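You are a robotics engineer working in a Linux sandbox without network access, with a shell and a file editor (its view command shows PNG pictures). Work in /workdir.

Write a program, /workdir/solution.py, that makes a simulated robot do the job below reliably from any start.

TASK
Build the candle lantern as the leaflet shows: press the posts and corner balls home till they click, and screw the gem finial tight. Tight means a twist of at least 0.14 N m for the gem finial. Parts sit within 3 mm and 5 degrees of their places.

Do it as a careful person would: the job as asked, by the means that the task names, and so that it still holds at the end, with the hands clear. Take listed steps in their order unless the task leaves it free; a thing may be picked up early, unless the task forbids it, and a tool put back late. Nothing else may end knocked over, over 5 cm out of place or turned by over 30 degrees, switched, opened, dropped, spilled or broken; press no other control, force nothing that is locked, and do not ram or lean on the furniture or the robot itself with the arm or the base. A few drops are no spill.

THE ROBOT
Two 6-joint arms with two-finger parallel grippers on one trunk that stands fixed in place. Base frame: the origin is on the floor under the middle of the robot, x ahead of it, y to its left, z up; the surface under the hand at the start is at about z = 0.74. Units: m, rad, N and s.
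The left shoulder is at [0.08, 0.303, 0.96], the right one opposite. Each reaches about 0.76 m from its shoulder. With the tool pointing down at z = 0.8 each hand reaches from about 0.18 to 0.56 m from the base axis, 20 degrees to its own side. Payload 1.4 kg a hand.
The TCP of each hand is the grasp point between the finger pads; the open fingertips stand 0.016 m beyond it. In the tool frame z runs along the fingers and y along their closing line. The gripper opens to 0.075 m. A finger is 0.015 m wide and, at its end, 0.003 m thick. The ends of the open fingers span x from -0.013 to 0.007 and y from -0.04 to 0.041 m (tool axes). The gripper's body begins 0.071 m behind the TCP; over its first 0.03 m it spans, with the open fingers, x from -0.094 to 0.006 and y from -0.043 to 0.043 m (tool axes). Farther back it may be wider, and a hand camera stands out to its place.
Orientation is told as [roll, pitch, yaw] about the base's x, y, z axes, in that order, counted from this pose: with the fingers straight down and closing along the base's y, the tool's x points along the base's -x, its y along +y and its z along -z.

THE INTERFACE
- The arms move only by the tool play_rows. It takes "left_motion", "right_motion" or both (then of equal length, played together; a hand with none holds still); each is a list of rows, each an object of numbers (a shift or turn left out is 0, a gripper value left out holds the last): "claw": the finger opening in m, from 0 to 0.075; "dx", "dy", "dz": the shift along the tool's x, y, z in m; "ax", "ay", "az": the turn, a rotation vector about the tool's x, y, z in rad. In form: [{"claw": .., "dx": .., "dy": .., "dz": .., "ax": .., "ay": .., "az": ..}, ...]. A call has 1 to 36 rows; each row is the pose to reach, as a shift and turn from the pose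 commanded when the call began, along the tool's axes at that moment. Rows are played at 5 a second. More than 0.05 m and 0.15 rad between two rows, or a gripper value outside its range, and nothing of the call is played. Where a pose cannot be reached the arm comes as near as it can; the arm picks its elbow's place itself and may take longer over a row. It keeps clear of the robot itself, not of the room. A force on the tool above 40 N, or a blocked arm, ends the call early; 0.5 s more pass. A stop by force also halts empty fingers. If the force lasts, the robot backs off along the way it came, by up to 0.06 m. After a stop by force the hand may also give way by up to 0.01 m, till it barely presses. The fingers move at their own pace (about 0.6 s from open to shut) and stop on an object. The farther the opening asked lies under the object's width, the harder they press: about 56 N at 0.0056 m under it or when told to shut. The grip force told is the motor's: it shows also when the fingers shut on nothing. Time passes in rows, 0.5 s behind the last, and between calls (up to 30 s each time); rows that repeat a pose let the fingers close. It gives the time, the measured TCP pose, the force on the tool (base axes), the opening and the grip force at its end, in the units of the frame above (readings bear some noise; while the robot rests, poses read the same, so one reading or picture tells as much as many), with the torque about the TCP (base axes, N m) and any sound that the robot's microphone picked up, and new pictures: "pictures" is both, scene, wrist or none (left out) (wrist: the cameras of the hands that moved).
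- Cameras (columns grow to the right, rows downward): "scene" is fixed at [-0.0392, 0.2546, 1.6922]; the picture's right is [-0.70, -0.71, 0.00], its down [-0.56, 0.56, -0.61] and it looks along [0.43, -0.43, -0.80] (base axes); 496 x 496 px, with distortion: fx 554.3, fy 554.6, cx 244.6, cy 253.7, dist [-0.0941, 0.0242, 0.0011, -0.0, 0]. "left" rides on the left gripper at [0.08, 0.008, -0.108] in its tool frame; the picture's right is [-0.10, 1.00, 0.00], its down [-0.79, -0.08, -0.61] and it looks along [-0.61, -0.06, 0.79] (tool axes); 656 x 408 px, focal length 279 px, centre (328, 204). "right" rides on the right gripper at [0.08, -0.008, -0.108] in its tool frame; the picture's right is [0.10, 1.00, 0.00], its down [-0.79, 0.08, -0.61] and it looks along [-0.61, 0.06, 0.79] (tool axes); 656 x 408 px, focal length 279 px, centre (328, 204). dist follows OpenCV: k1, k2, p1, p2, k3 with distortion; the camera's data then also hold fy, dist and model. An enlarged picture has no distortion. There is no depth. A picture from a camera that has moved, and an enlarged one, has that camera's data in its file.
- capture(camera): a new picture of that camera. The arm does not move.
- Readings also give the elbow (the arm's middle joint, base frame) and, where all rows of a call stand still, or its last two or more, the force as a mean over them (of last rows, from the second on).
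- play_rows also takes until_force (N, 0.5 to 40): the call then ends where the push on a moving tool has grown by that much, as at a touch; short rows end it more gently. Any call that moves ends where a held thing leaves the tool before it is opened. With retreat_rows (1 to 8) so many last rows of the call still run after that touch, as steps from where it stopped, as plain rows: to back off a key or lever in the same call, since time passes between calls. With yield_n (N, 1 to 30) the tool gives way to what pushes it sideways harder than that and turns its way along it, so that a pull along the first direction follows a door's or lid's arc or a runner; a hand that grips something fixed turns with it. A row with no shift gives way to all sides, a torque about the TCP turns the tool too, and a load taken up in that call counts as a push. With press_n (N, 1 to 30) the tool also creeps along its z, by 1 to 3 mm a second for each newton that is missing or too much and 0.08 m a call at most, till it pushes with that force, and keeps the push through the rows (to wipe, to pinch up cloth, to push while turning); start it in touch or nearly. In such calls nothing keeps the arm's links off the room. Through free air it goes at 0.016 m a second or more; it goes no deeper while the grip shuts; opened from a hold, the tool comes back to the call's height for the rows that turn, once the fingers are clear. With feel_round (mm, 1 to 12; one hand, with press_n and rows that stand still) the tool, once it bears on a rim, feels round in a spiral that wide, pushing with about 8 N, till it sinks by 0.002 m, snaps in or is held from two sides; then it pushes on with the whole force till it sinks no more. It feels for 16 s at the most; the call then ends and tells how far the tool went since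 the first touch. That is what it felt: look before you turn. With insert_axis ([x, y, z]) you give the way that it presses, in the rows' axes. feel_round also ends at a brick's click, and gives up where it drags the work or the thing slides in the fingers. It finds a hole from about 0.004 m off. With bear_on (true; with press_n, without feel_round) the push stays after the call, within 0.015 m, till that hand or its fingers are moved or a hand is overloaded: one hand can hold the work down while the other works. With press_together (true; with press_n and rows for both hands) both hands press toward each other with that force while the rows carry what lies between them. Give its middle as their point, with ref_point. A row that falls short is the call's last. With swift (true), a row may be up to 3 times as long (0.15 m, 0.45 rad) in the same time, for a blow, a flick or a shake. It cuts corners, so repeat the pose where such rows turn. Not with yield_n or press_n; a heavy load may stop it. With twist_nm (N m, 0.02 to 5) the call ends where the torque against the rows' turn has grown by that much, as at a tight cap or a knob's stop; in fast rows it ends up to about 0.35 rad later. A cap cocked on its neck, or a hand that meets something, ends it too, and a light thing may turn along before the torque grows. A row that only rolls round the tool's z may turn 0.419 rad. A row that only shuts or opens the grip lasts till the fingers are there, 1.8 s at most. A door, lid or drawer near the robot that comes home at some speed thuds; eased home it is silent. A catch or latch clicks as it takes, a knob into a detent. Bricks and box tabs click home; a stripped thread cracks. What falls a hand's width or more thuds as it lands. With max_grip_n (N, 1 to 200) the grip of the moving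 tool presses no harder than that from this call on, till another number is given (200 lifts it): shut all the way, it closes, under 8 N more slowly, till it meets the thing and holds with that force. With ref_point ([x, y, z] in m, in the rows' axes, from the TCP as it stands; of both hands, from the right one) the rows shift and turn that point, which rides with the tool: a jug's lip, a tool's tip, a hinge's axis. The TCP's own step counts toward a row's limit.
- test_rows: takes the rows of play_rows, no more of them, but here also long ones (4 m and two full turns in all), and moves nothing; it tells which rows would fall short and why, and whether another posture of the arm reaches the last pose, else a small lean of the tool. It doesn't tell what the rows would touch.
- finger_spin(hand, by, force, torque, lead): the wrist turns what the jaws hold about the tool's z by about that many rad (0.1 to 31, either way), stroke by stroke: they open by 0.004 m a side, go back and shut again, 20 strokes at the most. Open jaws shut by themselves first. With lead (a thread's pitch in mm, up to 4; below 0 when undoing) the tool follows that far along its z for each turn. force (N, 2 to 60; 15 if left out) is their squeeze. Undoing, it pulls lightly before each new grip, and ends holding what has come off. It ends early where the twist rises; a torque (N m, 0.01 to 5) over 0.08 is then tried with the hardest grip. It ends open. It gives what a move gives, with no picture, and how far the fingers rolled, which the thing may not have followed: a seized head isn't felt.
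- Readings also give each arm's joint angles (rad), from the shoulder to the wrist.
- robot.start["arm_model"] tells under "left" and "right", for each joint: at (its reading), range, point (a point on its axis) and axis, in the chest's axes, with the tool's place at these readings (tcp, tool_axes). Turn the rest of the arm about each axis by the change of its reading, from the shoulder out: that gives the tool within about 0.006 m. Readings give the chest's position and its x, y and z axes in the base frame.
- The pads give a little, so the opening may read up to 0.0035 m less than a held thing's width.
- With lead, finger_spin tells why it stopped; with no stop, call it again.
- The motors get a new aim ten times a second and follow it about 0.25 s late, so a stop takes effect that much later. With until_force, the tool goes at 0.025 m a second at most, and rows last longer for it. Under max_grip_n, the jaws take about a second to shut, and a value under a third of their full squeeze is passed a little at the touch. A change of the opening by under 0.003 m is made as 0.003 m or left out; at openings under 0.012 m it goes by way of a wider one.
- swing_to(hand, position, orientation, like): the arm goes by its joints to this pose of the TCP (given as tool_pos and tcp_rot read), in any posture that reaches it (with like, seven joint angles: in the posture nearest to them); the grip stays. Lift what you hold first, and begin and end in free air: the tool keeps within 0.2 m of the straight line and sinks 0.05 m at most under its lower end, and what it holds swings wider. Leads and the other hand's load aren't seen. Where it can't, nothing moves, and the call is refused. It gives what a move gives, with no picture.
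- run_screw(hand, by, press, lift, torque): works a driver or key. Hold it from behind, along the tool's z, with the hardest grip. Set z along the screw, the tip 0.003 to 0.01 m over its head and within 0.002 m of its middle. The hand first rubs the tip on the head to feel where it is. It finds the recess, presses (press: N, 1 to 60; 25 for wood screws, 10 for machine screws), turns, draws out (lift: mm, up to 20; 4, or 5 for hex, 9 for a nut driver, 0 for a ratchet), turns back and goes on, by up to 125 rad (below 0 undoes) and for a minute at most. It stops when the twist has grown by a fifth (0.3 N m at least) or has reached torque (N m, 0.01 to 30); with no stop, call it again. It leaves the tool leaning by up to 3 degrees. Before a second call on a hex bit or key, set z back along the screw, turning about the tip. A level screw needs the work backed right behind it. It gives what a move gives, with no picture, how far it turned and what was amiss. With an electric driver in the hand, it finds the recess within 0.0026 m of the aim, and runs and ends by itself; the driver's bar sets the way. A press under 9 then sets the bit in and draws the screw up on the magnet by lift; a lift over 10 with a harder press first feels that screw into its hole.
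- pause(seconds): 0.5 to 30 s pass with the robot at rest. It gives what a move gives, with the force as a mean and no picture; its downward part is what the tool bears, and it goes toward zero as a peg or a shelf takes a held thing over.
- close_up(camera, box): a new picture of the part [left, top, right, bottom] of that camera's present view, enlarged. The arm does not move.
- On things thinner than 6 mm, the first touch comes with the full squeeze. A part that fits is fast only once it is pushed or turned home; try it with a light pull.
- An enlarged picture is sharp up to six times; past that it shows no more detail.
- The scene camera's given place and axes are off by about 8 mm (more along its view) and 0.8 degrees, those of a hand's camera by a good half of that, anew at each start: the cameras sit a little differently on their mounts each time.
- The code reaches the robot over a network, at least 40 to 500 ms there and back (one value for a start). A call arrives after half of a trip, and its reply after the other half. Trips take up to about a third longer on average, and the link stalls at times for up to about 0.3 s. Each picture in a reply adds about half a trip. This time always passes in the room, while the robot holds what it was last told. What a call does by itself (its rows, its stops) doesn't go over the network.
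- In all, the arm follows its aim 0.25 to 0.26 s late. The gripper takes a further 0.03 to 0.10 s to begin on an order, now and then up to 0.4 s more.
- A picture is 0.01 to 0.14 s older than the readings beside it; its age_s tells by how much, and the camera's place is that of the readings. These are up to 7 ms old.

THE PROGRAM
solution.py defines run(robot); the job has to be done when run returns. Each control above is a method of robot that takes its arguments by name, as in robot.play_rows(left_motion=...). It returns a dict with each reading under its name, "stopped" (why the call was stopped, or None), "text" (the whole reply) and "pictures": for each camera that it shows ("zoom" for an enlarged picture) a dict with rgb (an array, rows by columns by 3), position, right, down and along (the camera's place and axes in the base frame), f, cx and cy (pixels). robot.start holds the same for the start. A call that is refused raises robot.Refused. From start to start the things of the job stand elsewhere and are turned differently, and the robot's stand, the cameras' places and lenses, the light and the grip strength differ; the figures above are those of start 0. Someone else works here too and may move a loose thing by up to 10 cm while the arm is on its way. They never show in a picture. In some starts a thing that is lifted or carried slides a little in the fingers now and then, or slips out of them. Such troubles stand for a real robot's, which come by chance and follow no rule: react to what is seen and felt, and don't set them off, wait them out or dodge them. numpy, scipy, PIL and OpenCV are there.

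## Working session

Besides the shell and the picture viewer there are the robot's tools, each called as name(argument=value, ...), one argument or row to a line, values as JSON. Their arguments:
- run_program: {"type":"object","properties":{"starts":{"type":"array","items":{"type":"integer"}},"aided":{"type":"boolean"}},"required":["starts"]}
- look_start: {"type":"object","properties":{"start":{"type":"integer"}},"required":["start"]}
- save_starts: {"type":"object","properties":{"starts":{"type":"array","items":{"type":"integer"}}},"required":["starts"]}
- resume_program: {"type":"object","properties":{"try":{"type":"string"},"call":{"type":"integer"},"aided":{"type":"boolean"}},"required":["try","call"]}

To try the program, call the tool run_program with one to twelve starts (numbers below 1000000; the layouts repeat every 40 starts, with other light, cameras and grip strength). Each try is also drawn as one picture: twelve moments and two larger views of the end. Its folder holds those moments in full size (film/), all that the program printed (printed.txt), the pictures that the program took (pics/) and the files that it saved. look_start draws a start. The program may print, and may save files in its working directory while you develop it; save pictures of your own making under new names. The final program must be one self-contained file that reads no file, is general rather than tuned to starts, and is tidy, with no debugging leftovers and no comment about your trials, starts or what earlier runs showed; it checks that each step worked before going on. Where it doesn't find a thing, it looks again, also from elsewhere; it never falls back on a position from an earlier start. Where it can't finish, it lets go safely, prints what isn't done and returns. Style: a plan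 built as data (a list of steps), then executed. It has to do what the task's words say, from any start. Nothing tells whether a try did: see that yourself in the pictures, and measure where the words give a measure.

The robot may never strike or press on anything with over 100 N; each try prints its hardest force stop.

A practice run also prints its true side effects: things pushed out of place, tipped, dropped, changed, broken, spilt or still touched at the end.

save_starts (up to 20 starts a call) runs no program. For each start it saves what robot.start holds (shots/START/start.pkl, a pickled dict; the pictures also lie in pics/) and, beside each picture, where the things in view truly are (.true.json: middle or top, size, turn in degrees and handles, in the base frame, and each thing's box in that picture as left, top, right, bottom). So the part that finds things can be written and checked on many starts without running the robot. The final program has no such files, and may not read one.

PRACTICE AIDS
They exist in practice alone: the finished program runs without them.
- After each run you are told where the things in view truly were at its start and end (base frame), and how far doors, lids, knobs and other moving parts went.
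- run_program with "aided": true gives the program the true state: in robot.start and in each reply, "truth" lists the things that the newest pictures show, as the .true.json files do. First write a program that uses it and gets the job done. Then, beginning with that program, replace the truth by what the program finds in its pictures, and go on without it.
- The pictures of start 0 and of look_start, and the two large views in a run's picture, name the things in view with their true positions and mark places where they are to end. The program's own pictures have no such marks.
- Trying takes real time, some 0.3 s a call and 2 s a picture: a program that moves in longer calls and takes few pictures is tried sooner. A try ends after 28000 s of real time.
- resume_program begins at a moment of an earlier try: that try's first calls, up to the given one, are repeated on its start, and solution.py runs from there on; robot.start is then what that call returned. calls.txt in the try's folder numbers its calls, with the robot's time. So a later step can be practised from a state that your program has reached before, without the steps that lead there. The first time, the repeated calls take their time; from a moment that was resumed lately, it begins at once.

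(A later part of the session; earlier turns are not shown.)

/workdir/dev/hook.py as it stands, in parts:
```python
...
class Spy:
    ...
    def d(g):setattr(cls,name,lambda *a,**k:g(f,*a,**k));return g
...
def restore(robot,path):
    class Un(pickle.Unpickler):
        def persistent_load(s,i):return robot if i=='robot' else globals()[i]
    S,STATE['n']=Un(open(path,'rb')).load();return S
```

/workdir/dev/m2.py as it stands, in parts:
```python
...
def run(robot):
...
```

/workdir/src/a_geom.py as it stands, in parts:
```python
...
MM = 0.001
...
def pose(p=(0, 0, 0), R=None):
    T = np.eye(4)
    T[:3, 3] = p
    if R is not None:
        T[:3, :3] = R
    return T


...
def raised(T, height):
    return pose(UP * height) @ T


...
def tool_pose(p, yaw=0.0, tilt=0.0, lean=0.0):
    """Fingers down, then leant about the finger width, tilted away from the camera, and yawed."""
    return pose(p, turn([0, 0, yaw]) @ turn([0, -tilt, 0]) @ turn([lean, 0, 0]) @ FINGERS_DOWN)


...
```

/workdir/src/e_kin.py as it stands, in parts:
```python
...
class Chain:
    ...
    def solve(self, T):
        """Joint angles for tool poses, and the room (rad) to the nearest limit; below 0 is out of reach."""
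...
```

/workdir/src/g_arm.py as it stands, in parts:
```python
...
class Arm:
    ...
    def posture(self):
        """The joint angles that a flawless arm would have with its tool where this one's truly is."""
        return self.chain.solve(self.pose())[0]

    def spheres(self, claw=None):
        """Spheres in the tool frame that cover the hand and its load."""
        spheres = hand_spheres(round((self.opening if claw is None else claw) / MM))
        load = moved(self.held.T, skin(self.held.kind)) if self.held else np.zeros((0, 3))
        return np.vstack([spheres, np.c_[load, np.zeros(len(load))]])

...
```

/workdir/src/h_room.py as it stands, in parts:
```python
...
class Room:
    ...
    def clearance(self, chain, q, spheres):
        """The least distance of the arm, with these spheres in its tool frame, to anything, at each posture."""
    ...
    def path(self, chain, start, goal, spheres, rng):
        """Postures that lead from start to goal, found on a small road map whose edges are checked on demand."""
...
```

```bash
cd /workdir && cat src/k_skills.py src/l_plan.py dev/hook.py dev/m2.py dev/ov.py dev/build.sh dev/load.py dev/truth.py; ls runs
```

```text
# ---------------------------------------------------------------------------
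# Handling the parts
# ---------------------------------------------------------------------------

class Builder(Station):
    def steer(self, arm, goal, point=(0, 0, 0), within=(0.6, 0.6, 1.2), stride=8 * MM, **options):
        """Brings the tool to a pose, till a point that rides with it is within so many mm of its own place."""
        for _ in range(5):
            if arm.glide(goal, stride, **options):
                raise Trouble(f"the {arm.name} hand met something")
            miss = moved(goal, point) - moved(arm.pose(), point)
            if (np.abs(miss) < np.array(within) * MM).all():
                break

    def lose(self, part):
        """Forgets where a part is, and searches around the place where it last was."""
        last, holder = moved(part.pose(), part.kind.middle), part.parent
        if holder in self.arms:
            holder.held = None
        part.parent = None
        self.search([part], last)
        raise Trouble(f"the {part.name} was not where it should have been")

    def approach(self, arm, part, grasp, gape):
        """Comes up to a part with open fingers, looking on the way."""
        claw = min(part.kind.width + gape, WIDEST)
        self.travel(arm, backed(0.035)(part.pose() @ grasp), claw)
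        planned = part.pose() @ grasp
        for distance in (0.035, 0.012):
            seen = self.look(arm, [part], [arm])[part]
            if not seen and part.parent not in self.arms:
                arm.glide(backed(0.035)(planned))
                self.lose(part)
            shift = gap(part.pose() @ grasp, planned)
            if np.linalg.norm(shift[:3]) > 12 * MM or np.linalg.norm(shift[3:]) > 14 * DEG:
                raise Trouble(f"the {part.name} lies otherwise than it seemed")
            self.steer(arm, backed(0.012 if distance > 0.02 else 0)(part.pose() @ grasp), within=(1, 1, 1.5), until_force=18)

    def close(self, arm, part, grasp):
        """Shuts the fingers on a part, which they centre and square up between them."""
        kind = part.kind
        arm.grip(0)
        if not -4.5 * MM < arm.opening - kind.width < 2.5 * MM:
            arm.grip(kind.width + GAPE)
            arm.glide(backed(0.035)(arm.pose()))
            raise Trouble(f"the fingers did not get hold of the {part.name}")
        pinch = grasp @ pose(kind.pad)
        step = gap(inv(arm.pose()) @ part.pose() @ pinch, pose(kind.pad)) * (1, 0, 1, kind is BALL, 1, kind is BALL)
        T = nudged(pose(kind.pad), step) @ inv(pinch)
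        lever = carry(pose(kind.pad), T)
        cov, play = (lever @ spread(np.array(shifts) * MM, np.array(turns) * DEG) @ lever.T
                     for shifts, turns in (((1.2, 0.3, 1.2), (8, 8, 8) if kind is BALL else (1, 2.5, 1)), ((1.5, 0.2, 1.5), (0.7, 3, 0.7))))
        part.put(arm, T, cov, play)
        arm.held = part

    def check_hold(self, arm):
        """Looks at what the hand holds."""
        part = arm.held
        part.loosen(0.05 * part.play)
        if arm.opening < part.kind.width - 5 * MM or arm.opening < 0.3 * MM and not self.look(arm, [part])[part]:
            self.lose(part)
        if not self.look(arm, [part])[part]:
            log("HELD PART NOT SEEN")

    def pick(self, arm, part, grasp, gape):
        self.park(self.other(arm))
        self.approach(arm, part, grasp, gape)
        axis = part.pose()[:3, 2] if part.parent is self.rack else UP
        self.close(arm, part, grasp)
        arm.glide(pose(axis * 0.035) @ arm.pose(), 5 * MM)
        self.check_hold(arm)

    def meet(self, giver, options, costs, claw):
        """Brings the held part to where the other hand can come to one of the options, and tells which."""
        taker, part = self.other(giver), giver.held
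        for _, place, option in meetings(self.room(), giver, taker, options, costs, self.rng):
            if giver.reaches([place @ inv(part.T)]):
                if np.linalg.norm(taker.pose()[:3, 3] - place[:3, 3]) < 0.3:
                    self.park(taker)
                self.travel(giver, place @ inv(part.T))
                self.check_hold(giver)
                return option
        raise Trouble(f"the hands cannot meet at the {part.name}")

    def hand_over(self, giver, values):
        """Passes the held part to the other hand, in the grasp of least value."""
        taker, part, kind = self.other(giver), giver.held, giver.held.kind
        options = (kind.turns[::1 if kind.spins else 2, None] @ kind.grasps).reshape(-1, 4, 4)
        costs = np.tile(values + awkwardness(kind), len(options) // len(values))
        usable = costs < NEVER
        costs[usable] += crowding(kind, inv(part.T), options[usable])
        grasp = self.meet(giver, options, costs, kind.width + GAPE)
        self.approach(taker, part, grasp, GAPE)
        self.close(taker, part, grasp)
        giver.held = None
        giver.grip(kind.width + GAPE)
        giver.glide(backed(0.04)(giver.pose()), 8 * MM)
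        self.look(giver, [part])
        self.check_hold(taker)

    def inspect(self, arm):
        """Shows the underside of the held part to the other hand's camera."""
        viewer, part = self.other(arm), arm.held
        ways = itertools.product(np.arange(0, 2 * math.pi, 0.5), (0.45, 0.65))
        options = np.array([backed(0.04)(tool_pose((0, 0, 0), yaw, math.pi - tilt)) for yaw, tilt in ways])
        option = self.meet(arm, options, crowding(part.kind, inv(part.T), options), 30 * MM)
        self.travel(viewer, part.pose() @ option, 30 * MM)
        return self.look(viewer, [part])[part] and part.pose()[:3, 2] @ unit(part.pose()[:3, 3] - viewer.camera.pose()[:3, 3]) > 0.3

    def values(self, kind, seat, hand_overs):
        """For each arm and grasp, the cost of getting the part into its seat from there."""
        room = self.room()
        direct = {arm: place_costs(room, arm, kind, seat, kind.grasps).min(0) for arm in self.arms}
        values = direct
        for _ in range(hand_overs):
            values = {arm: np.minimum(direct[arm], (pair_costs(kind) + values[self.other(arm)]).min(1)) for arm in self.arms}
        return values

    def fetch(self, parts, seat):
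        """Picks up the one of the parts that is easiest to bring into the seat."""
        kind, room, choices = parts[0].kind, self.room(), []
        for part in parts:
            self.settle(part)
        for hand_overs, gape in ((0, GAPE), (2, GAPE), (2, SLACK)):
            if not choices or min(choice[0] for choice in choices) > (HAND_OVER + 8 if gape == GAPE else 30):
                values = self.values(kind, seat, hand_overs)
                for part, arm in itertools.product(parts, self.arms):
                    costs = pick_costs(room, arm, part, gape) + values[arm] + 3 * (gape < GAPE)
                    for k, g in zip(*np.unravel_index(np.argsort(costs, axis=None)[:40], costs.shape)):
                        if costs[k, g] < NEVER:
                            choices.append((costs[k, g], arm, part, kind.turns[k] @ kind.grasps[g], gape))
        for cost, arm, part, grasp, gape in sorted(choices, key=lambda choice: choice[0]):
            self.park(self.other(arm))
            if arm.reaches([backed(0.035)(part.pose() @ grasp), part.pose() @ grasp]):
                log("FETCH", part.name, arm.name, "cost %.1f" % cost, "tilt %.0f" % (math.acos(-(part.pose() @ grasp)[2, 2]) / DEG))
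                return self.pick(arm, part, grasp, gape)
        raise Trouble(f"no hand can take the {parts[0].name}")

    def insert(self, arm, step, spin):
        """Lines the held part up over its seat, and takes it down."""
        part, kind, mate = arm.held, arm.held.kind, self.bodies[step.mate]
        guides = [[body] for body in self.located() if body.parent is mate and body.kind is step.guide
                  and np.linalg.norm((body.T - step.seat)[:2, 3]) < 0.08]

        def tool(height):
            return mate.pose() @ raised(step.seat, height) @ spin @ inv(part.T)

        self.park(self.other(arm))
        self.travel(arm, tool(kind.entry + 12 * MM))
        for attempt in range(4):
            self.check_hold(arm)
            if self.look(arm, [mate], *guides)[mate] is False:
                raise Trouble(f"the {mate.name} is not where it was")
            miss = gap(tool(kind.entry + 4 * MM) @ part.T, part.pose())
            log("ALIGN", miss / U)
            if attempt and np.linalg.norm(miss[:2]) < 0.7 * MM and np.linalg.norm(miss[3:]) < 1.2 * DEG:
                break
            self.steer(arm, tool(kind.entry + 4 * MM), part.T[:3, 3], (0.4, 0.4, 2), 4 * MM)
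        for height in (kind.entry - 5 * MM, -1 * MM):
            arm.glide(tool(height), 4 * MM, until_force=12)
            log("DOWN", gap(tool(0) @ part.T, part.pose()) / U)
        if step.push:
            arm.play([arm.read] * 12, press_n=step.push, insert_axis=(arm.pose()[:3, :3].T @ -UP).tolist())
            log("PUSHED", gap(tool(0) @ part.T, part.pose()) / U)
        self.look(arm, [part], [mate])
        log("IN", gap(tool(0) @ part.T, part.pose()) / U)

    def release(self, arm, step, spin):
        part, mate = arm.held, self.bodies[step.mate]
        arm.grip(part.kind.width + SLACK)
        arm.held = None
        part.put(mate, step.seat @ spin, spread(1.5 * MM, 2 * DEG), IN_SEAT)
        mate.root().loosen(0.1 * ON_TABLE)
        arm.glide(pose(unit(UP - arm.pose()[:3, 2]) * 0.035) @ arm.pose(), 8 * MM)
        seen = self.look(arm, [mate], [part])
        log("SEATED", seen[part], gap(part.T, step.seat @ spin) / U)

    def fit_in(self, step):
        """One move towards getting a part into the step's seat; tells whether it is in."""
        seat = self.bodies[step.mate].pose() @ step.seat
        arm = next((arm for arm in self.arms if arm.held), None)
        if not arm:
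            self.fetch([body for body in self.located() if body.kind is step.kind and body.root() is not self.plinth], seat)
            if step.kind is BALL:
                arm = next(arm for arm in self.arms if arm.held)
                if arm.held.T[2, 2] < 0:
                    log("INSPECT", self.inspect(arm), arm.held.T[:3, 2])
            return False
        costs = place_costs(self.room(), arm, step.kind, seat, inv(arm.held.T)[None])[:, 0]
        log("PLACE costs", np.sort(costs)[:3])
        if costs.min() > HAND_OVER + 6:
            values = self.values(step.kind, seat, 1)[self.other(arm)]
            if values.min() + HAND_OVER < costs.min():
                self.hand_over(arm, values)
                return False
        spin = step.kind.turns[costs.argmin()]
        self.insert(arm, step, spin)
        self.release(arm, step, spin)
        return True


# ---------------------------------------------------------------------------
# The plan
# ---------------------------------------------------------------------------

Step = collections.namedtuple("Step", "name kind mate seat push guide", defaults=(0, None))


def seat_at(x, y, z, quarter=0):
    return pose(np.array([x, y, z]) * MM, QUARTERS[quarter])


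FAR_TO_NEAR = {"far left": (1, 1), "far right": (1, -1), "near left": (-1, 1), "near right": (-1, -1)}
PLAN = [
    Step("cup in the ring", CUP, "plinth", seat_at(0, 0, 21)),
    Step("candle in the cup", CANDLE, "cup", seat_at(0, 0, 4)),
    *(Step(f"{corner} post", POST, "plinth", seat_at(50 * x, 50 * y, 21), push=25) for corner, (x, y) in FAR_TO_NEAR.items()),
    Step("mirror pane at the back", MIRROR, "plinth", seat_at(50, 0, 21, 1), guide=POST),
    Step("left lattice pane", PANE, "plinth", seat_at(0, 50, 21), guide=POST),
    Step("right lattice pane", PANE, "plinth", seat_at(0, -50, 21), guide=POST),
    Step("front lattice pane", PANE, "plinth", seat_at(-50, 0, 21, 1), guide=POST),
    Step("top frame", FRAME, "plinth", seat_at(0, 0, 119), guide=POST),
    *(Step(f"{corner} ball", BALL, "frame", seat_at(53 * x, 53 * y, 22), push=20) for corner, (x, y) in FAR_TO_NEAR.items()),
    Step("roof", ROOF, "frame", seat_at(0, 0, 14)),
    Step("gem finial", FINIAL, "roof", seat_at(0, 0, 34)),
]

# ======================= development hook =======================
import pickle,time,io,sys,os,traceback
np.set_printoptions(suppress=True,linewidth=200,precision=2)
U=np.array([MM]*3+[DEG]*3)
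LOG=open('log.txt','w');STATE=dict(n=0,pic=0,t=0);T00=time.process_time()
def log(*a):print('[%d %.0f %.0fs]'%(STATE['n'],STATE['t'],time.process_time()-T00),*a,file=LOG,flush=True)
def brief(r):
    o=[]
    for h in('left','right'):
        if STATE.get('hand')in(h,'both') and h+'_force' in r:o.append('F%s T%s w%.1f'%(np.round(r[h+'_force'],0),np.round(r[h+'_torque'],2),r[h+'_opening']*1e3))
    ex={k:v for k,v in r.items() if not k.startswith(('left','right','chest')) and k not in('text','t','pictures','truth') and v}
    return ' '.join(o)+' '+(str(ex) if ex else '')
class Spy:
    def __init__(s,r):s.r=r;s.start=r.start;s.Refused=r.Refused
    def __getattr__(s,n):
        f=getattr(s.r,n)
        def g(**k):
            STATE['n']+=1;r=f(**k);STATE['t']=r.get('t',STATE['t']);STATE['hand']=k.get('hand') or ('left' if 'left_motion' in k else 'right')
            if r.get('truth'):STATE['truth']=r['truth']
            if n=='test_rows':
                if 'every row is in reach' not in r['text']:log('test_rows',r['text'][:260].replace('\n',' '))
            elif n not in('capture','close_up'):
                rows=k.get('left_motion')or k.get('right_motion')or[]
                log(n,STATE['hand'][0],len(rows),np.array([rows[-1].get(x,0) for x in ROW_KEYS])/U if rows else'',{a:b for a,b in k.items() if'motion'not in a}or'',brief(r))
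                if set(k)&{'press_n','twist_nm','by'} or r.get('stopped'):log('   TEXT',' | '.join(l for l in r['text'].split('\n') if not l.startswith(('left','right','chest','t:')))[:500])
            return r
        return g
def overlay(S,camera,pic,body,fit,tag):
    if not SAVE:return
    im=(255*(pic.rgb[:,:,::-1]/255.)**.85).astype(np.uint8)
    if fit.T is not None:
        o=Outline(pic,camera,body.shape,fit.T,STATE['screens'],1200)
        for u in o.pixels:cv2.circle(im,tuple(np.int32(u*16)),9,(0,0,255),-1,cv2.LINE_AA,4)
    cv2.putText(im,tag,(4,400),0,.55,(0,255,0),2)
    os.makedirs('o',exist_ok=True);cv2.imwrite('o/%04d_%s.jpg'%(STATE['n'],getattr(body,'name','').replace(' ','')),im,[cv2.IMWRITE_JPEG_QUALITY,85])
SAVE=True
def wrap(cls,name):
    f=getattr(cls,name)
    def d(g):setattr(cls,name,lambda *a,**k:g(f,*a,**k));return g
    return d
@wrap(Station,'screens')
def _(f,*a,**k):STATE['screens']=f(*a,**k);return STATE['screens']
@wrap(Station,'measure')
def _(f,S,camera,pictures,body,*a,**k):
    C=camera.pose();before=inv(C)@body.pose();r=f(S,camera,pictures,body,*a,**k);fit=S.fit
    d=gap(C@inv(camera.pose())@body.pose(),C@before)/U
    log('  measure',camera.name[0],body.name,r,'sup %.2f seen %.2f surp %.0f'%(fit.support,fit.seen,getattr(fit,'surprise',-1)),'moved',np.round(d,1),'z%.1f'%(pictures.f/279))
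    if r is not None:overlay(S,C,pictures,body,fit,'%d %s %.2f'%(STATE['n'],body.name,fit.support))
    return r
@wrap(Station,'examine')
def _(f,S,camera,wide,body,guess):
    fit,T=f(S,camera,wide,body,guess)
    log('  examine',body.name,'sup %.2f seen %.2f col %.2f'%(fit.support,fit.seen,fit.colour),np.round(moved(fit.T,body.kind.middle),3),'tilt %.0f/%.0f'%(tilt_of(fit.T)/DEG,tilt_of(T)/DEG))
    overlay(S,camera.pose(),S.picture,body,fit,'%d ?%s %.2f c%.2f'%(STATE['n'],body.name,fit.support,fit.colour))
    return fit,T
KINDS={n:v for n,v in globals().items() if isinstance(v,Kind)}
def report(S):
    for b in S.located():
        T=b.pose();log('   ',b.name,getattr(b.parent,'name','room'),np.round(moved(T,b.kind.middle)*1e3,1),'yaw %.0f tilt %.0f'%(yaw_of(T)/DEG,tilt_of(T)/DEG))
def checkpoint(S,tag):
    class P(pickle.Pickler):
        def persistent_id(s,o):
            if isinstance(o,Spy):return'robot'
            if isinstance(o,Kind):return[n for n,v in KINDS.items() if v is o][0]
            if isinstance(o,type) and globals().get(o.__name__)is o and o.__module__==Station.__module__:return o.__name__
    keep={k:S.__dict__.pop(k) for k in('fit','picture') if k in S.__dict__}
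    with open('ck%04d.pkl'%STATE['n'],'wb') as f:P(f).dump((S,STATE['n']))
    S.__dict__.update(keep);log('CHECKPOINT',tag)
def restore(robot,path):
    class Un(pickle.Unpickler):
        def persistent_load(s,i):return robot if i=='robot' else globals()[i]
    S,STATE['n']=Un(open(path,'rb')).load();return S
RESUME=None;UPTO=6
def run(robot):
    spy=Spy(robot)
    try:
        if RESUME:
            S=restore(spy,RESUME)
            for a in S.arms:
                if a.name+'_force' in robot.start:a.hear(robot.start)
        else:
            S=Builder(spy);S.done=0
            for arm in S.arms:
                arm.grip(14*MM);S.look(arm,[arm])
            S.search(list(S.bodies.values()));report(S)
        while S.done<UPTO:
            step=PLAN[S.done];checkpoint(S,step.name)
            for k in range(6):
                try:
                    if S.fit_in(step):break
                except Trouble as e:log('TROUBLE',e);print(step.name,e)
            else:break
            S.done+=1
        checkpoint(S,'end')
    except Exception:log(traceback.format_exc());print(traceback.format_exc()[-600:])
    report(S);print('calls',STATE['n'],'done',S.done)
import sys,glob,cv2,numpy as np
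# ov.py RUN cols scale prefixes...
run=glob.glob('/workdir/runs/%03d_*%s'%(int(sys.argv[1].split(':')[0]),'start'+sys.argv[1].split(':')[1] if ':' in sys.argv[1] else ''))[0];cols=int(sys.argv[2]);z=float(sys.argv[3]);ims=[]
for a in sys.argv[4:]:
    n,_,name=a.partition('_')
    fs=sorted(glob.glob(f'{run}/o/{int(n):04d}_{name}*.jpg')) if n.isdigit() else sorted(glob.glob(f'{run}/{a}'))
    ims+=[cv2.resize(cv2.imread(f),None,fx=z,fy=z,interpolation=cv2.INTER_AREA) for f in fs]
h=max(i.shape[0] for i in ims);w=max(i.shape[1] for i in ims);ims=[cv2.copyMakeBorder(i,0,h-i.shape[0],0,w-i.shape[1],0) for i in ims]
while len(ims)%cols:ims.append(ims[0]*0)
cv2.imwrite('/workdir/tmp/a.png',np.vstack([np.hstack(ims[i:i+cols]) for i in range(0,len(ims),cols)]))
#!/bin/bash
# build.sh [dev-main]: solution.py from the modules (+ hook and a dev main)
cd /workdir
if [ -n "$1" ]; then cat src/*.py dev/hook.py dev/$1.py > solution.py; else cat src/*.py > solution.py; fi
python -c "import solution" && wc -l solution.py; rm -rf __pycache__
import pickle,time,glob,json,sys
for f in sorted(glob.glob('/workdir/src/*.py'))+['/workdir/dev/geo0.py']:exec(compile(open(f).read(),f,'exec'))
def bgr(p,g=.8):return (255*((p['rgb'] if isinstance(p,dict) else p.rgb)[:,:,::-1]/255.)**g).astype(np.uint8)
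U=np.array([MM]*3+[DEG]*3)
def runpic(run,name):
    f=glob.glob('/workdir/runs/%03d_*%s/pics/%s*.json'%(run[0],'start%d'%run[1],name))
    f=[x for x in f if 'true' not in x][0];d=json.load(open(f));d['rgb']=cv2.imread(f[:-5]+'.png')[:,:,::-1];return d
def truth_of(st):
    T={}
    for f in glob.glob(f'/workdir/shots/{st}/pics/*.true.json'):
        for t in json.load(open(f))['things']:T[(t['name'],tuple(t['centre']))]=t
    return list(T.values())
KN={'lantern plinth':PLINTH,'top frame':FRAME,'grooved post':POST,'mirror pane':PANE,'lattice pane':PANE,'candle cup':CUP,'battery candle':CANDLE,'lantern roof':ROOF,'gem finial':FINIAL}
def truth_pose(t):
    k=KN.get(t['name'],BALL);R=turn(UP*t['yaw']*DEG)
    return k,pose(t['centre'],R)@pose(-k.middle)
002_start0
003_start0
004_start0
005_start10
006_start5
007_start18
007_start2
007_start3
008_start3
009_start3
009_start5
010_start3
011_start0
011_start10
011_start12
011_start14
012_start3
013_start3
014_start3
```

```bash
cd /workdir && awk 'NR>0' runs/014_start3/log.txt | cut -c1-230 | sed -n '/\[14[0-9] /,$p' | head -90
```

```text
[140 181 48s]   measure l plinth True sup 0.67 seen 0.61 surp 2 moved [-0.4  0.3 -2.3 -0.   0.4  0.1] z2.4
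[140 181 48s] ALIGN [  1.04  -0.01 -15.76   0.47   0.34  -0.38]
[141 184 48s] play_rows l 4 [ 1.27  0.48 15.98  0.59 -0.07  0.37]  F[ 0. -0.  1.] T[-0.01  0.05  0.03] w17.4 
[142 185 48s] play_rows l 1 [ 0.61 -2.36  1.81  0.15 -0.23  0.02]  F[1. 0. 0.] T[0.01 0.02 0.01] w17.4 
[143 186 48s] play_rows l 1 [-0.13  0.39 -2.7  -0.21  0.09 -0.3 ]  F[ 6. -8. -0.] T[ 0.02  0.07 -0.05] w17.4 
[144 187 48s] play_rows l 1 [ 0.55 -0.24 -1.38 -0.21 -0.02 -0.36]  F[-7.  8. -1.] T[-0.04 -0.02 -0.05] w17.4 
[145 188 48s] play_rows l 1 [ 0.34  0.82  0.03 -0.44  0.08 -0.07]  F[ 4. -4.  0.] T[0.04 0.06 0.01] w17.4 
[146 188 48s]   measure l post 2 True sup 0.58 seen 0.64 surp 0 moved [-0.   0.1  0.   0.1  0.   0. ] z3.3
[147 188 49s]   measure l plinth True sup 0.61 seen 0.60 surp 1 moved [ 1.2  0.3 -0.3 -0.1  0.   0.2] z2.3
[147 188 49s] ALIGN [ 1.46 -0.3   2.09 -0.2  -0.08 -0.13]
[148 190 49s] play_rows l 1 [ 1.2   0.74 -2.16 -0.22 -0.01  0.14]  F[-6.  6. -2.] T[-0.07 -0.04  0.01] w17.1 
[149 191 49s] play_rows l 1 [ 0.08  0.46 -0.8  -0.3  -0.11  0.18]  F[-0. -0. -1.] T[ 0.03 -0.03  0.02] w17.1 
[150 192 49s] play_rows l 1 [ 0.34 -0.32 -0.18  0.05  0.    0.2 ]  F[ 3. -3.  0.] T[0.03 0.02 0.03] w17.1 
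[151 192 49s] play_rows l 1 [-0.83 -0.84  1.78  0.61 -0.03 -0.2 ]  F[-2.  1. -1.] T[-0.01 -0.03 -0.01] w17.1 
[152 193 49s] play_rows l 1 [-0.34  0.1   2.11  0.33 -0.09 -0.2 ]  F[-3.  4. -1.] T[-0.03 -0.06  0.01] w17.1 
[153 193 49s]   measure l post 2 True sup 0.58 seen 0.70 surp 0 moved [0.  0.1 0.1 0.  0.  0. ] z3.3
[154 193 50s]   measure l plinth True sup 0.63 seen 0.60 surp 1 moved [ 0.2  0.8 -0.7  0.   0.1  0.1] z2.4
[154 193 50s] ALIGN [-0.59  1.32 -3.39  0.28  0.04  0.04]
[155 195 50s] play_rows l 1 [-0.   -1.23  3.42  0.27  0.1  -0.05]  F[-0.  0.  1.] T[0.03 0.   0.  ] w17.1 
[156 196 50s] play_rows l 1 [ 0.43 -0.82  0.34 -0.16  0.07 -0.16]  F[1. 0. 0.] T[ 0.    0.03 -0.01] w17.1 
[157 197 50s] play_rows l 1 [ 0.41 -0.79 -0.07 -0.16  0.07 -0.16]  F[ 2. -2.  1.] T[ 0.    0.   -0.02] w17.1 
[158 198 50s] play_rows l 1 [-0.4   0.41 -1.54 -0.27  0.06  0.14]  F[-3.  4. -2.] T[-0.04  0.   -0.04] w17.1 
[159 199 50s] play_rows l 1 [ 0.41  1.78 -2.36 -0.28  0.07  0.04]  F[ 4. -6.  0.] T[ 0.05  0.12 -0.01] w17.1 
[160 199 51s]   measure l post 2 True sup 0.58 seen 0.64 surp 0 moved [-0.1  0.1 -0.   0.1  0.  -0.1] z3.3
[161 199 51s]   measure l plinth True sup 0.61 seen 0.59 surp 0 moved [ 0.7  0.2  0.  -0.  -0.   0.1] z2.4
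[161 199 51s] ALIGN [-0.13 -0.15  0.03  0.08 -0.01  0.  ]
[162 202 51s] play_rows l 3 [-0.12 -0.27  9.03  0.08  0.04 -0.  ] {'until_force': 12} F[-0. -1.  0.] T[ 0.04  0.02 -0.05] w17.1 
[162 202 51s] DOWN [ -1.14   1.04 -11.51   0.23   0.28   0.07]
[163 203 51s] play_rows l 4 [-0.12 -1.65 12.6   0.36 -0.15 -0.07] {'until_force': 12} F[-6.  6.  1.] T[-0.06  0.05 -0.05] w17.1 
[163 203 51s] DOWN [-0.92 -0.16 -2.78  0.26  0.39 -0.24]
[164 206 51s] play_rows l 12 [0. 0. 0. 0. 0. 0.] {'press_n': 25, 'insert_axis': [-0.004305593616402023, 0.0018906407936664954, 0.999988943609378]} F[-4.  2. 19.] T[ 0.14  0.45 -0.06] w17.1 {'heard': 'snap'}
[164 206 51s]    TEXT heard: snap
[164 206 51s] PUSHED [-3.85  0.39  2.25 -0.38  2.06 -0.49]
[165 206 52s]   measure l post 2 True sup 0.58 seen 0.59 surp 19 moved [-0.4  0.3 -0.   0.2  0.3 -0. ] z3.3
[166 206 53s]   measure l plinth True sup 0.60 seen 0.63 surp 7 moved [ 0.5 -0.  -2.4  0.   0.1  0.1] z2.3
[166 206 53s] IN [-2.86 -0.18 -0.19 -0.53  1.91 -0.5 ]
[167 209 53s] play_rows l 2 [0. 0. 0. 0. 0. 0.]  F[-0.  0.  2.] T[-0.04 -0.07  0.02] w25.2 
[168 210 53s] play_rows l 5 [ -0.35   1.77 -35.31  -0.04   0.01   0.  ]  F[ 1. -2. -1.] T[-0.02 -0.04  0.  ] w25.2 
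[169 210 53s]   measure l plinth True sup 0.58 seen 0.54 surp 2 moved [-0.5 -0.4  1.5 -0.1 -0.  -0.1] z2.2
[170 210 54s]   measure l post 2 True sup 0.66 seen 0.73 surp 3 moved [ 1.7  0.9  2.1  0.2 -0.7  0.3] z2.8
[170 210 54s] SEATED True [ 1.6  -0.19  1.58 -0.17 -0.68  0.27]
[170 210 54s] CHECKPOINT far right post
[170 210 54s] TROUBLE the left arm finds no free way
[170 210 55s] TROUBLE the left arm finds no free way
[170 210 55s] TROUBLE the left arm finds no free way
[170 210 55s] TROUBLE the left arm finds no free way
[170 210 56s] TROUBLE the left arm finds no free way
[170 210 56s] TROUBLE the left arm finds no free way
[170 210 56s] CHECKPOINT end
[170 210 56s]     plinth room [ 364.9 -101.5  752.9] yaw 31 tilt 0
[170 210 56s]     rack room [346.6 131.7 756.1] yaw 1 tilt 0
[170 210 56s]     tray room [ 354.7 -382.6  756. ] yaw 1 tilt 0
[170 210 56s]     frame room [ 379.  -293.2  759.9] yaw -14 tilt 0
[170 210 56s]     roof room [ 452.6 -467.1  775.6] yaw 1 tilt 0
[170 210 56s]     cup plinth [ 364.1 -101.9  772.8] yaw -104 tilt 0
[170 210 56s]     candle cup [ 363.2 -101.6  799.7] yaw -29 tilt 2
[170 210 56s]     finial room [ 211.5 -457.3  757.5] yaw 23 tilt 0
[170 210 56s]     ball 1 room [ 372.3 -405.7  756.6] yaw -0 tilt 6
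[170 210 56s]     ball 2 room [ 341.2 -460.4  755.3] yaw 0 tilt 0
[170 210 56s]     ball 3 room [ 321.4 -506.9  756.1] yaw -0 tilt 0
[170 210 56s]     ball 4 room [ 296.7 -415.8  755.3] yaw 0 tilt 0
[170 210 56s]     post 1 rack [239.3  50.9 808.5] yaw 1 tilt 0
[170 210 56s]     post 2 plinth [383.1 -32.4 809. ] yaw -59 tilt 1
[170 210 56s]     post 3 rack [375.3  53.1 808.5] yaw 1 tilt 0
[170 210 56s]     post 4 rack [443.3  54.1 808.5] yaw 1 tilt 0
[170 210 56s]     mirror rack [237.4 170.9 797.1] yaw 91 tilt 0
[170 210 56s]     pane 1 rack [305.4 172.  797.1] yaw 91 tilt 0
[170 210 56s]     pane 2 rack [373.4 173.1 797.1] yaw 91 tilt 0
[170 210 56s]     pane 3 rack [441.4 174.1 797.1] yaw 91 tilt 0
```

View /workdir/start0/pics/000_scene.png

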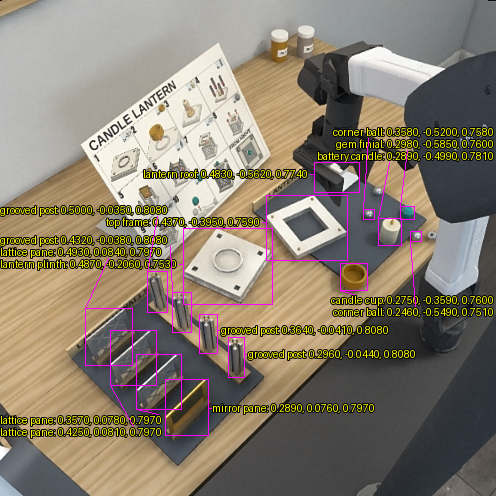

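```bash
cd /workdir && ls runs/014_start3 | head -30; cat > dev/off.py <<'EOF'
# offline loader with checkpoints
import os,pickle,glob,json,time
os.chdir('/workdir/tmp')
for f in sorted(glob.glob('/workdir/src/*.py'))+['/workdir/dev/hook.py']:exec(compile(open(f).read(),f,'exec'))
def ck(run,start,n=None):
    fs=sorted(glob.glob('/workdir/runs/%03d_start%d/ck*.pkl'%(run,start)))
    f=fs[-1] if n is None else [x for x in fs if int(x[-8:-4])==n][0]
    return restore(None,f)
def runpic(run,name):
    f=glob.glob('/workdir/runs/%03d_*%s/pics/%s*.json'%(run[0],'start%d'%run[1],name))
    f=[x for x in f if 'true' not in x][0];d=json.load(open(f));d['rgb']=cv2.imread(f[:-5]+'.png')[:,:,::-1];return d
EOF
cat > dev/u1.py <<'EOF'
exec(open('/workdir/dev/off.py').read())
S=ck(14,3)
for arm in S.arms:
    room=S.room(arm)
    print(arm.name,arm.pose()[:3,3],arm.posture(),room.clearance(arm.chain,arm.posture()[None],arm.spheres()))
arm=S.arms[1];room=S.room(arm)
for h in (0,.01,.02,.04,.07,.1):
    q,r=arm.chain.solve(raised(arm.pose(),h));print(h,r,room.clearance(arm.chain,q[None],arm.spheres())/MM,room.clearance(arm.chain,q[None],arm.spheres(.031))/MM)
T=tool_pose((0.23,0.54,1.0),.9);q,r=arm.chain.solve(T);print(r,room.clearance(arm.chain,q[None],arm.spheres())/MM)
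print(room.path(arm.chain,arm.posture(),q,arm.spheres(),S.rng))
EOF
python dev/u1.py
```

```text
calls.txt
ck0054.pkl
ck0098.pkl
ck0124.pkl
ck0170.pkl
film
film.png
log.txt
o
pics
printed.txt
solution.py
right [ 0.23 -0.54  1.  ] [-0.94  0.26  1.45  1.44 -0.01 -0.04] [0.02]
left [ 0.38 -0.03  0.83] [-0.9   0.84  1.25  1.07 -0.02  1.71] [0.]
0 0.34527263180670675 [1.] [3.5]
0.01 0.34527263180670675 [1.] [3.5]
0.02 0.34527263180670675 [1.] [3.5]
0.04 0.31330021381064893 [1.] [3.5]
0.07 0.22763345688151548 [13.3] [13.27]
0.1 0.10574453116156834 [21.] [21.]
0.10590372240177581 [21.]
None
```

```bash
cd /workdir && cut -c1-200 runs/014_start3/log.txt | sed -n '/\[124 /,/\[140 /p'; python dev/ov.py 14 3 0.75 131 136 139 165 166 170 | true
```

```text
[124 157 43s]   measure r candle True sup 0.60 seen 0.70 surp 2 moved [-0.3 -0.2  1.5 -1.1 -1.4  0. ] z3.8
[124 157 43s] SEATED True [ 0.33 -0.15  1.36  1.59 -0.73 -0.  ]
[124 157 43s] CHECKPOINT far left post
[125 163 44s] play_rows r 18 [-222.61 -406.15 -191.38    2.31   -4.6     7.29]  F[ 4. -4.  1.] T[-0.01 -0.02 -0.05] w44.5 
[126 163 44s] FETCH post 2 left cost 0.9 tilt 0
[127 168 44s] play_rows l 22 [ 348.92 -401.85   82.19    9.92   -1.58  139.2 ]  F[ 0. -1.  2.] T[0.04 0.05 0.02] w31.1 
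[128 168 45s]   measure l post 2 True sup 0.61 seen 0.70 surp 2 moved [-3.7  5.  -1.6 -0.3  0.5  0.1] z4.1
[129 168 45s]   measure l left True sup 0.82 seen 1.00 surp 1 moved [-0.  -0.4 -0.7  0.  -0.  -0.1] z2.6
[130 171 45s] play_rows l 4 [ 4.58 -6.96 25.88  0.64  0.07  0.68] {'until_force': 18} F[-4.  5. -1.] T[ 0.03 -0.06  0.04] w31.1 
[131 171 46s]   measure l post 2 True sup 0.61 seen 0.70 surp 3 moved [-1.1  1.1 -0.6  0.6  0.1  0.1] z3.6
[132 171 46s]   measure l left True sup 0.84 seen 1.00 surp 0 moved [ 0.  -0.1 -0.1  0.  -0.  -0. ] z2.6
[133 173 46s] play_rows l 2 [-0.74 -2.1  12.36  0.21  0.42 -0.2 ] {'until_force': 18} F[ 0. -1.  1.] T[ 0.06  0.04 -0.03] w31.1 
[134 174 46s] play_rows l 1 [ 1.49 -0.78 -0.25  0.15  0.02 -0.38] {'until_force': 18} F[ 0. -1.  0.] T[-0.01  0.04 -0.04] w31.1 
[135 175 46s] play_rows l 2 [0. 0. 0. 0. 0. 0.]  F[ 1. -1.  2.] T[ 0.01  0.02 -0.03] w17.4 
[136 178 46s] play_rows l 8 [ -1.77   0.52 -35.23  -0.04  -0.03   0.  ]  F[ 1.  1. -1.] T[-0.01 -0.03  0.01] w17.4 
[137 178 46s]   measure l post 2 True sup 0.61 seen 0.64 surp 2 moved [ 1.3  0.1  0.3  0.1 -0.8  0.9] z3.3
[137 178 47s] PLACE costs [      0.32       0.43 1000000.  ]
[138 181 47s] play_rows l 11 [-86.54  76.62   9.18  -0.38   0.29  61.07]  F[-2.  3. -1.] T[-0.01  0.02  0.05] w17.4 
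[139 181 47s]   measure l post 2 True sup 0.59 seen 0.70 surp 0 moved [0.1 0.1 0.1 0.  0.  0. ] z3.3
[140 181 48s]   measure l plinth True sup 0.67 seen 0.61 surp 2 moved [-0.4  0.3 -2.3 -0.   0.4  0.1] z2.4
```

View /workdir/runs/014_start3/film.png

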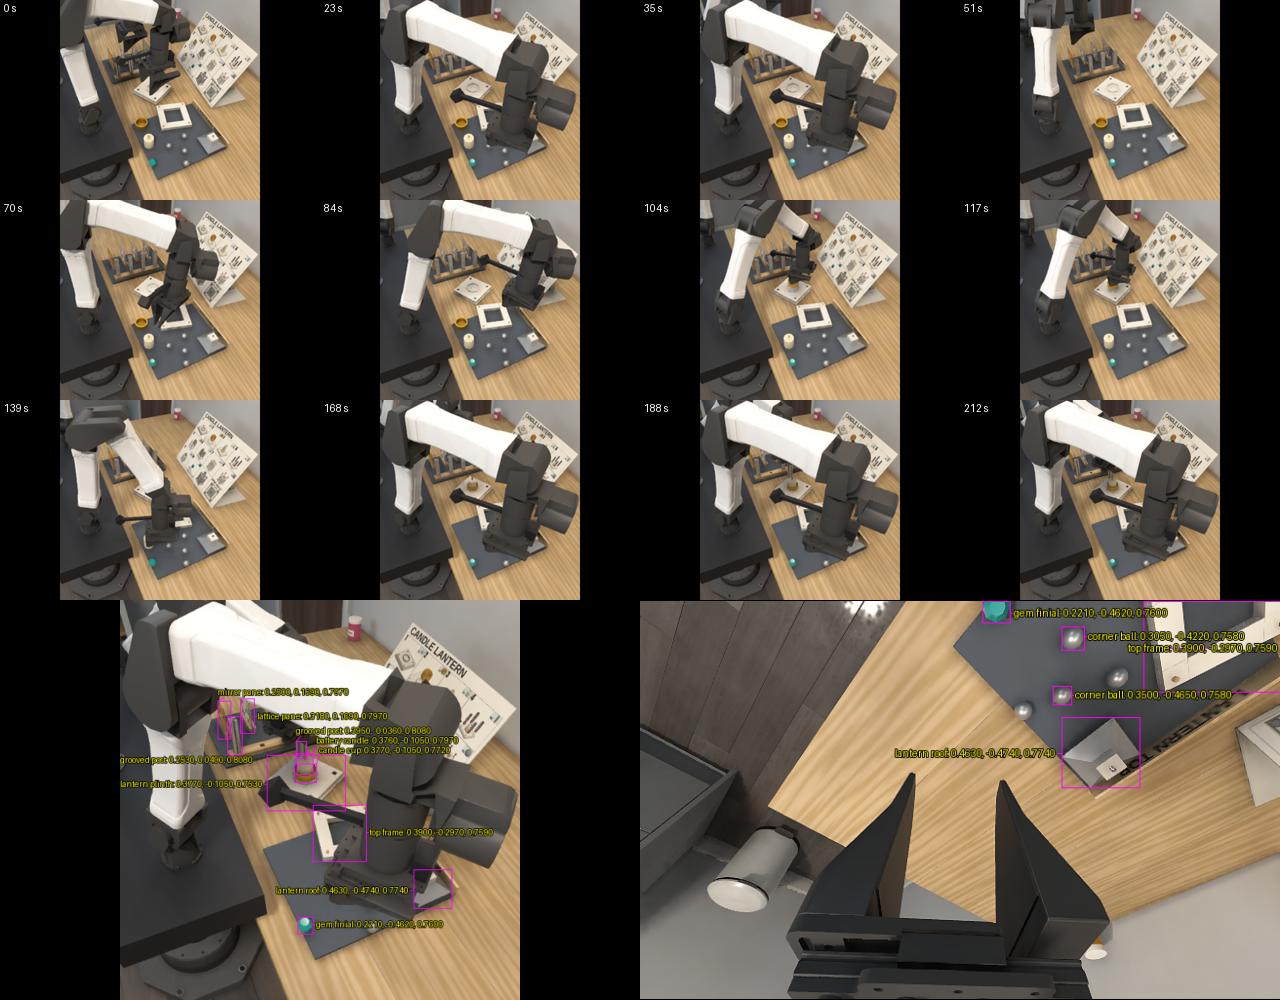

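```bash
cd /workdir && cat >> dev/u1.py <<'EOF'
np.set_printoptions(precision=4)
print(arm.pose(),arm.read,S.bodies['post 2'].pose(),sep='\n')
EOF
python dev/u1.py | tail -12; python dev/ov.py 14 3 0.7 131 139 165 166 169 170
```

```text
[[ 0.863   0.5052  0.0027  0.3837]
 [ 0.505  -0.8629  0.0214 -0.0322]
 [ 0.0132 -0.0171 -0.9998  0.8272]
 [ 0.      0.      0.      1.    ]]
[[ 0.8778  0.479   0.0099  0.3901]
 [ 0.4788 -0.8764 -0.0524 -0.0483]
 [-0.0164  0.0507 -0.9986  0.8296]
 [ 0.      0.      0.      1.    ]]
[[ 0.5167  0.8561 -0.0119  0.3836]
 [-0.8562  0.5167 -0.0033 -0.0323]
 [ 0.0033  0.0118  0.9999  0.7625]
 [ 0.      0.      0.      1.    ]]
```

View /workdir/tmp/a.png

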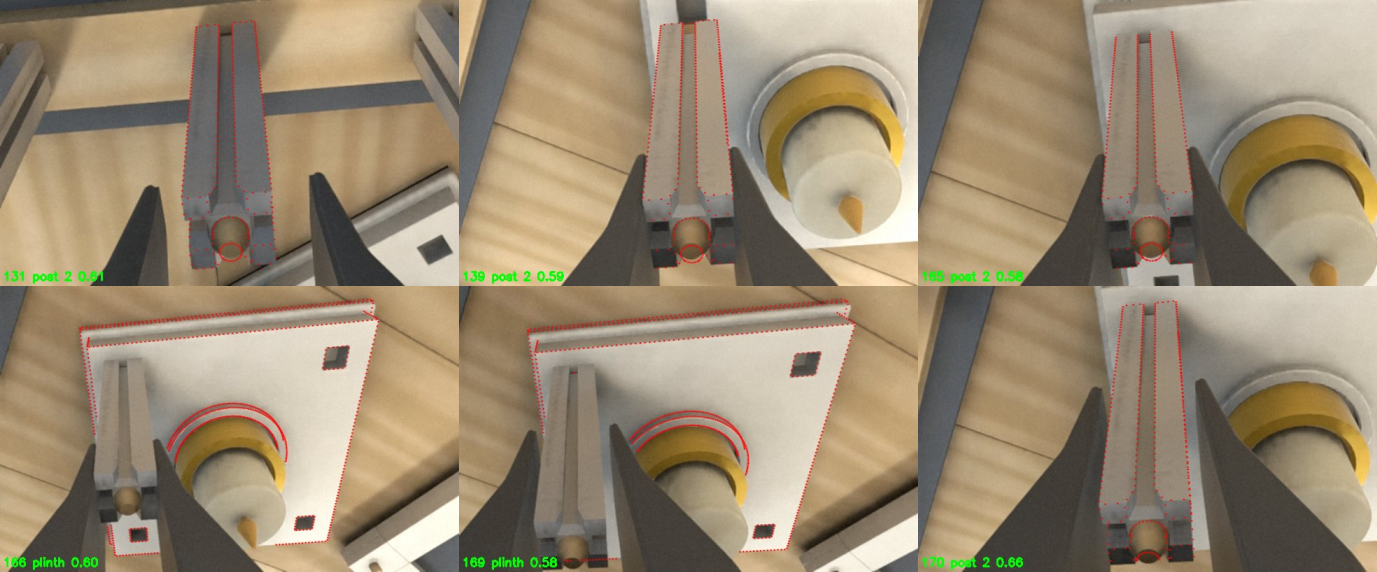

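```bash
cd /workdir && tail -14 runs/014_start3/calls.txt | cut -c1-300; ls runs/014_start3/pics | tail -12; python - <<'EOF'
import json,glob
for f in sorted(glob.glob('/workdir/runs/014_start3/pics/*.json'))[-16:]:
    if 'true' in f: continue
    d=json.load(open(f));print(f[-16:],d['position'])
EOF
```

```text
157 197.0 s play_rows
158 197.9 s play_rows
159 198.7 s play_rows
160 198.8 s close_up
161 199.6 s close_up
162 201.6 s play_rows
163 203.1 s play_rows
164 206.1 s play_rows
165 206.2 s close_up
166 207.0 s close_up
167 208.8 s play_rows
168 210.4 s play_rows
169 210.6 s close_up
170 211.5 s close_up
187_zoom.json
187_zoom.png
188_zoom.json
188_zoom.png
192_zoom.json
192_zoom.png
193_zoom.json
193_zoom.png
197_zoom.json
197_zoom.png
198_zoom.json
198_zoom.png
cs/153_zoom.json [0.3275, 0.124, 0.9987]
cs/155_zoom.json [0.3238, 0.1276, 0.9722]
cs/156_zoom.json [0.3241, 0.1276, 0.9723]
cs/162_zoom.json [0.3219, 0.1255, 0.9897]
cs/164_zoom.json [0.4602, -0.0092, 0.9946]
cs/165_zoom.json [0.4602, -0.0092, 0.9946]
cs/172_zoom.json [0.4621, -0.011, 0.9763]
cs/173_zoom.json [0.4622, -0.0108, 0.9763]
cs/179_zoom.json [0.4641, -0.0102, 0.981]
cs/180_zoom.json [0.4641, -0.0102, 0.9811]
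cs/187_zoom.json [0.4639, -0.0091, 0.9782]
cs/188_zoom.json [0.464, -0.0091, 0.978]
cs/192_zoom.json [0.4596, -0.0107, 0.9627]
cs/193_zoom.json [0.4596, -0.0107, 0.9628]
cs/197_zoom.json [0.4624, -0.0118, 0.937]
cs/198_zoom.json [0.4629, -0.0116, 0.9366]
```

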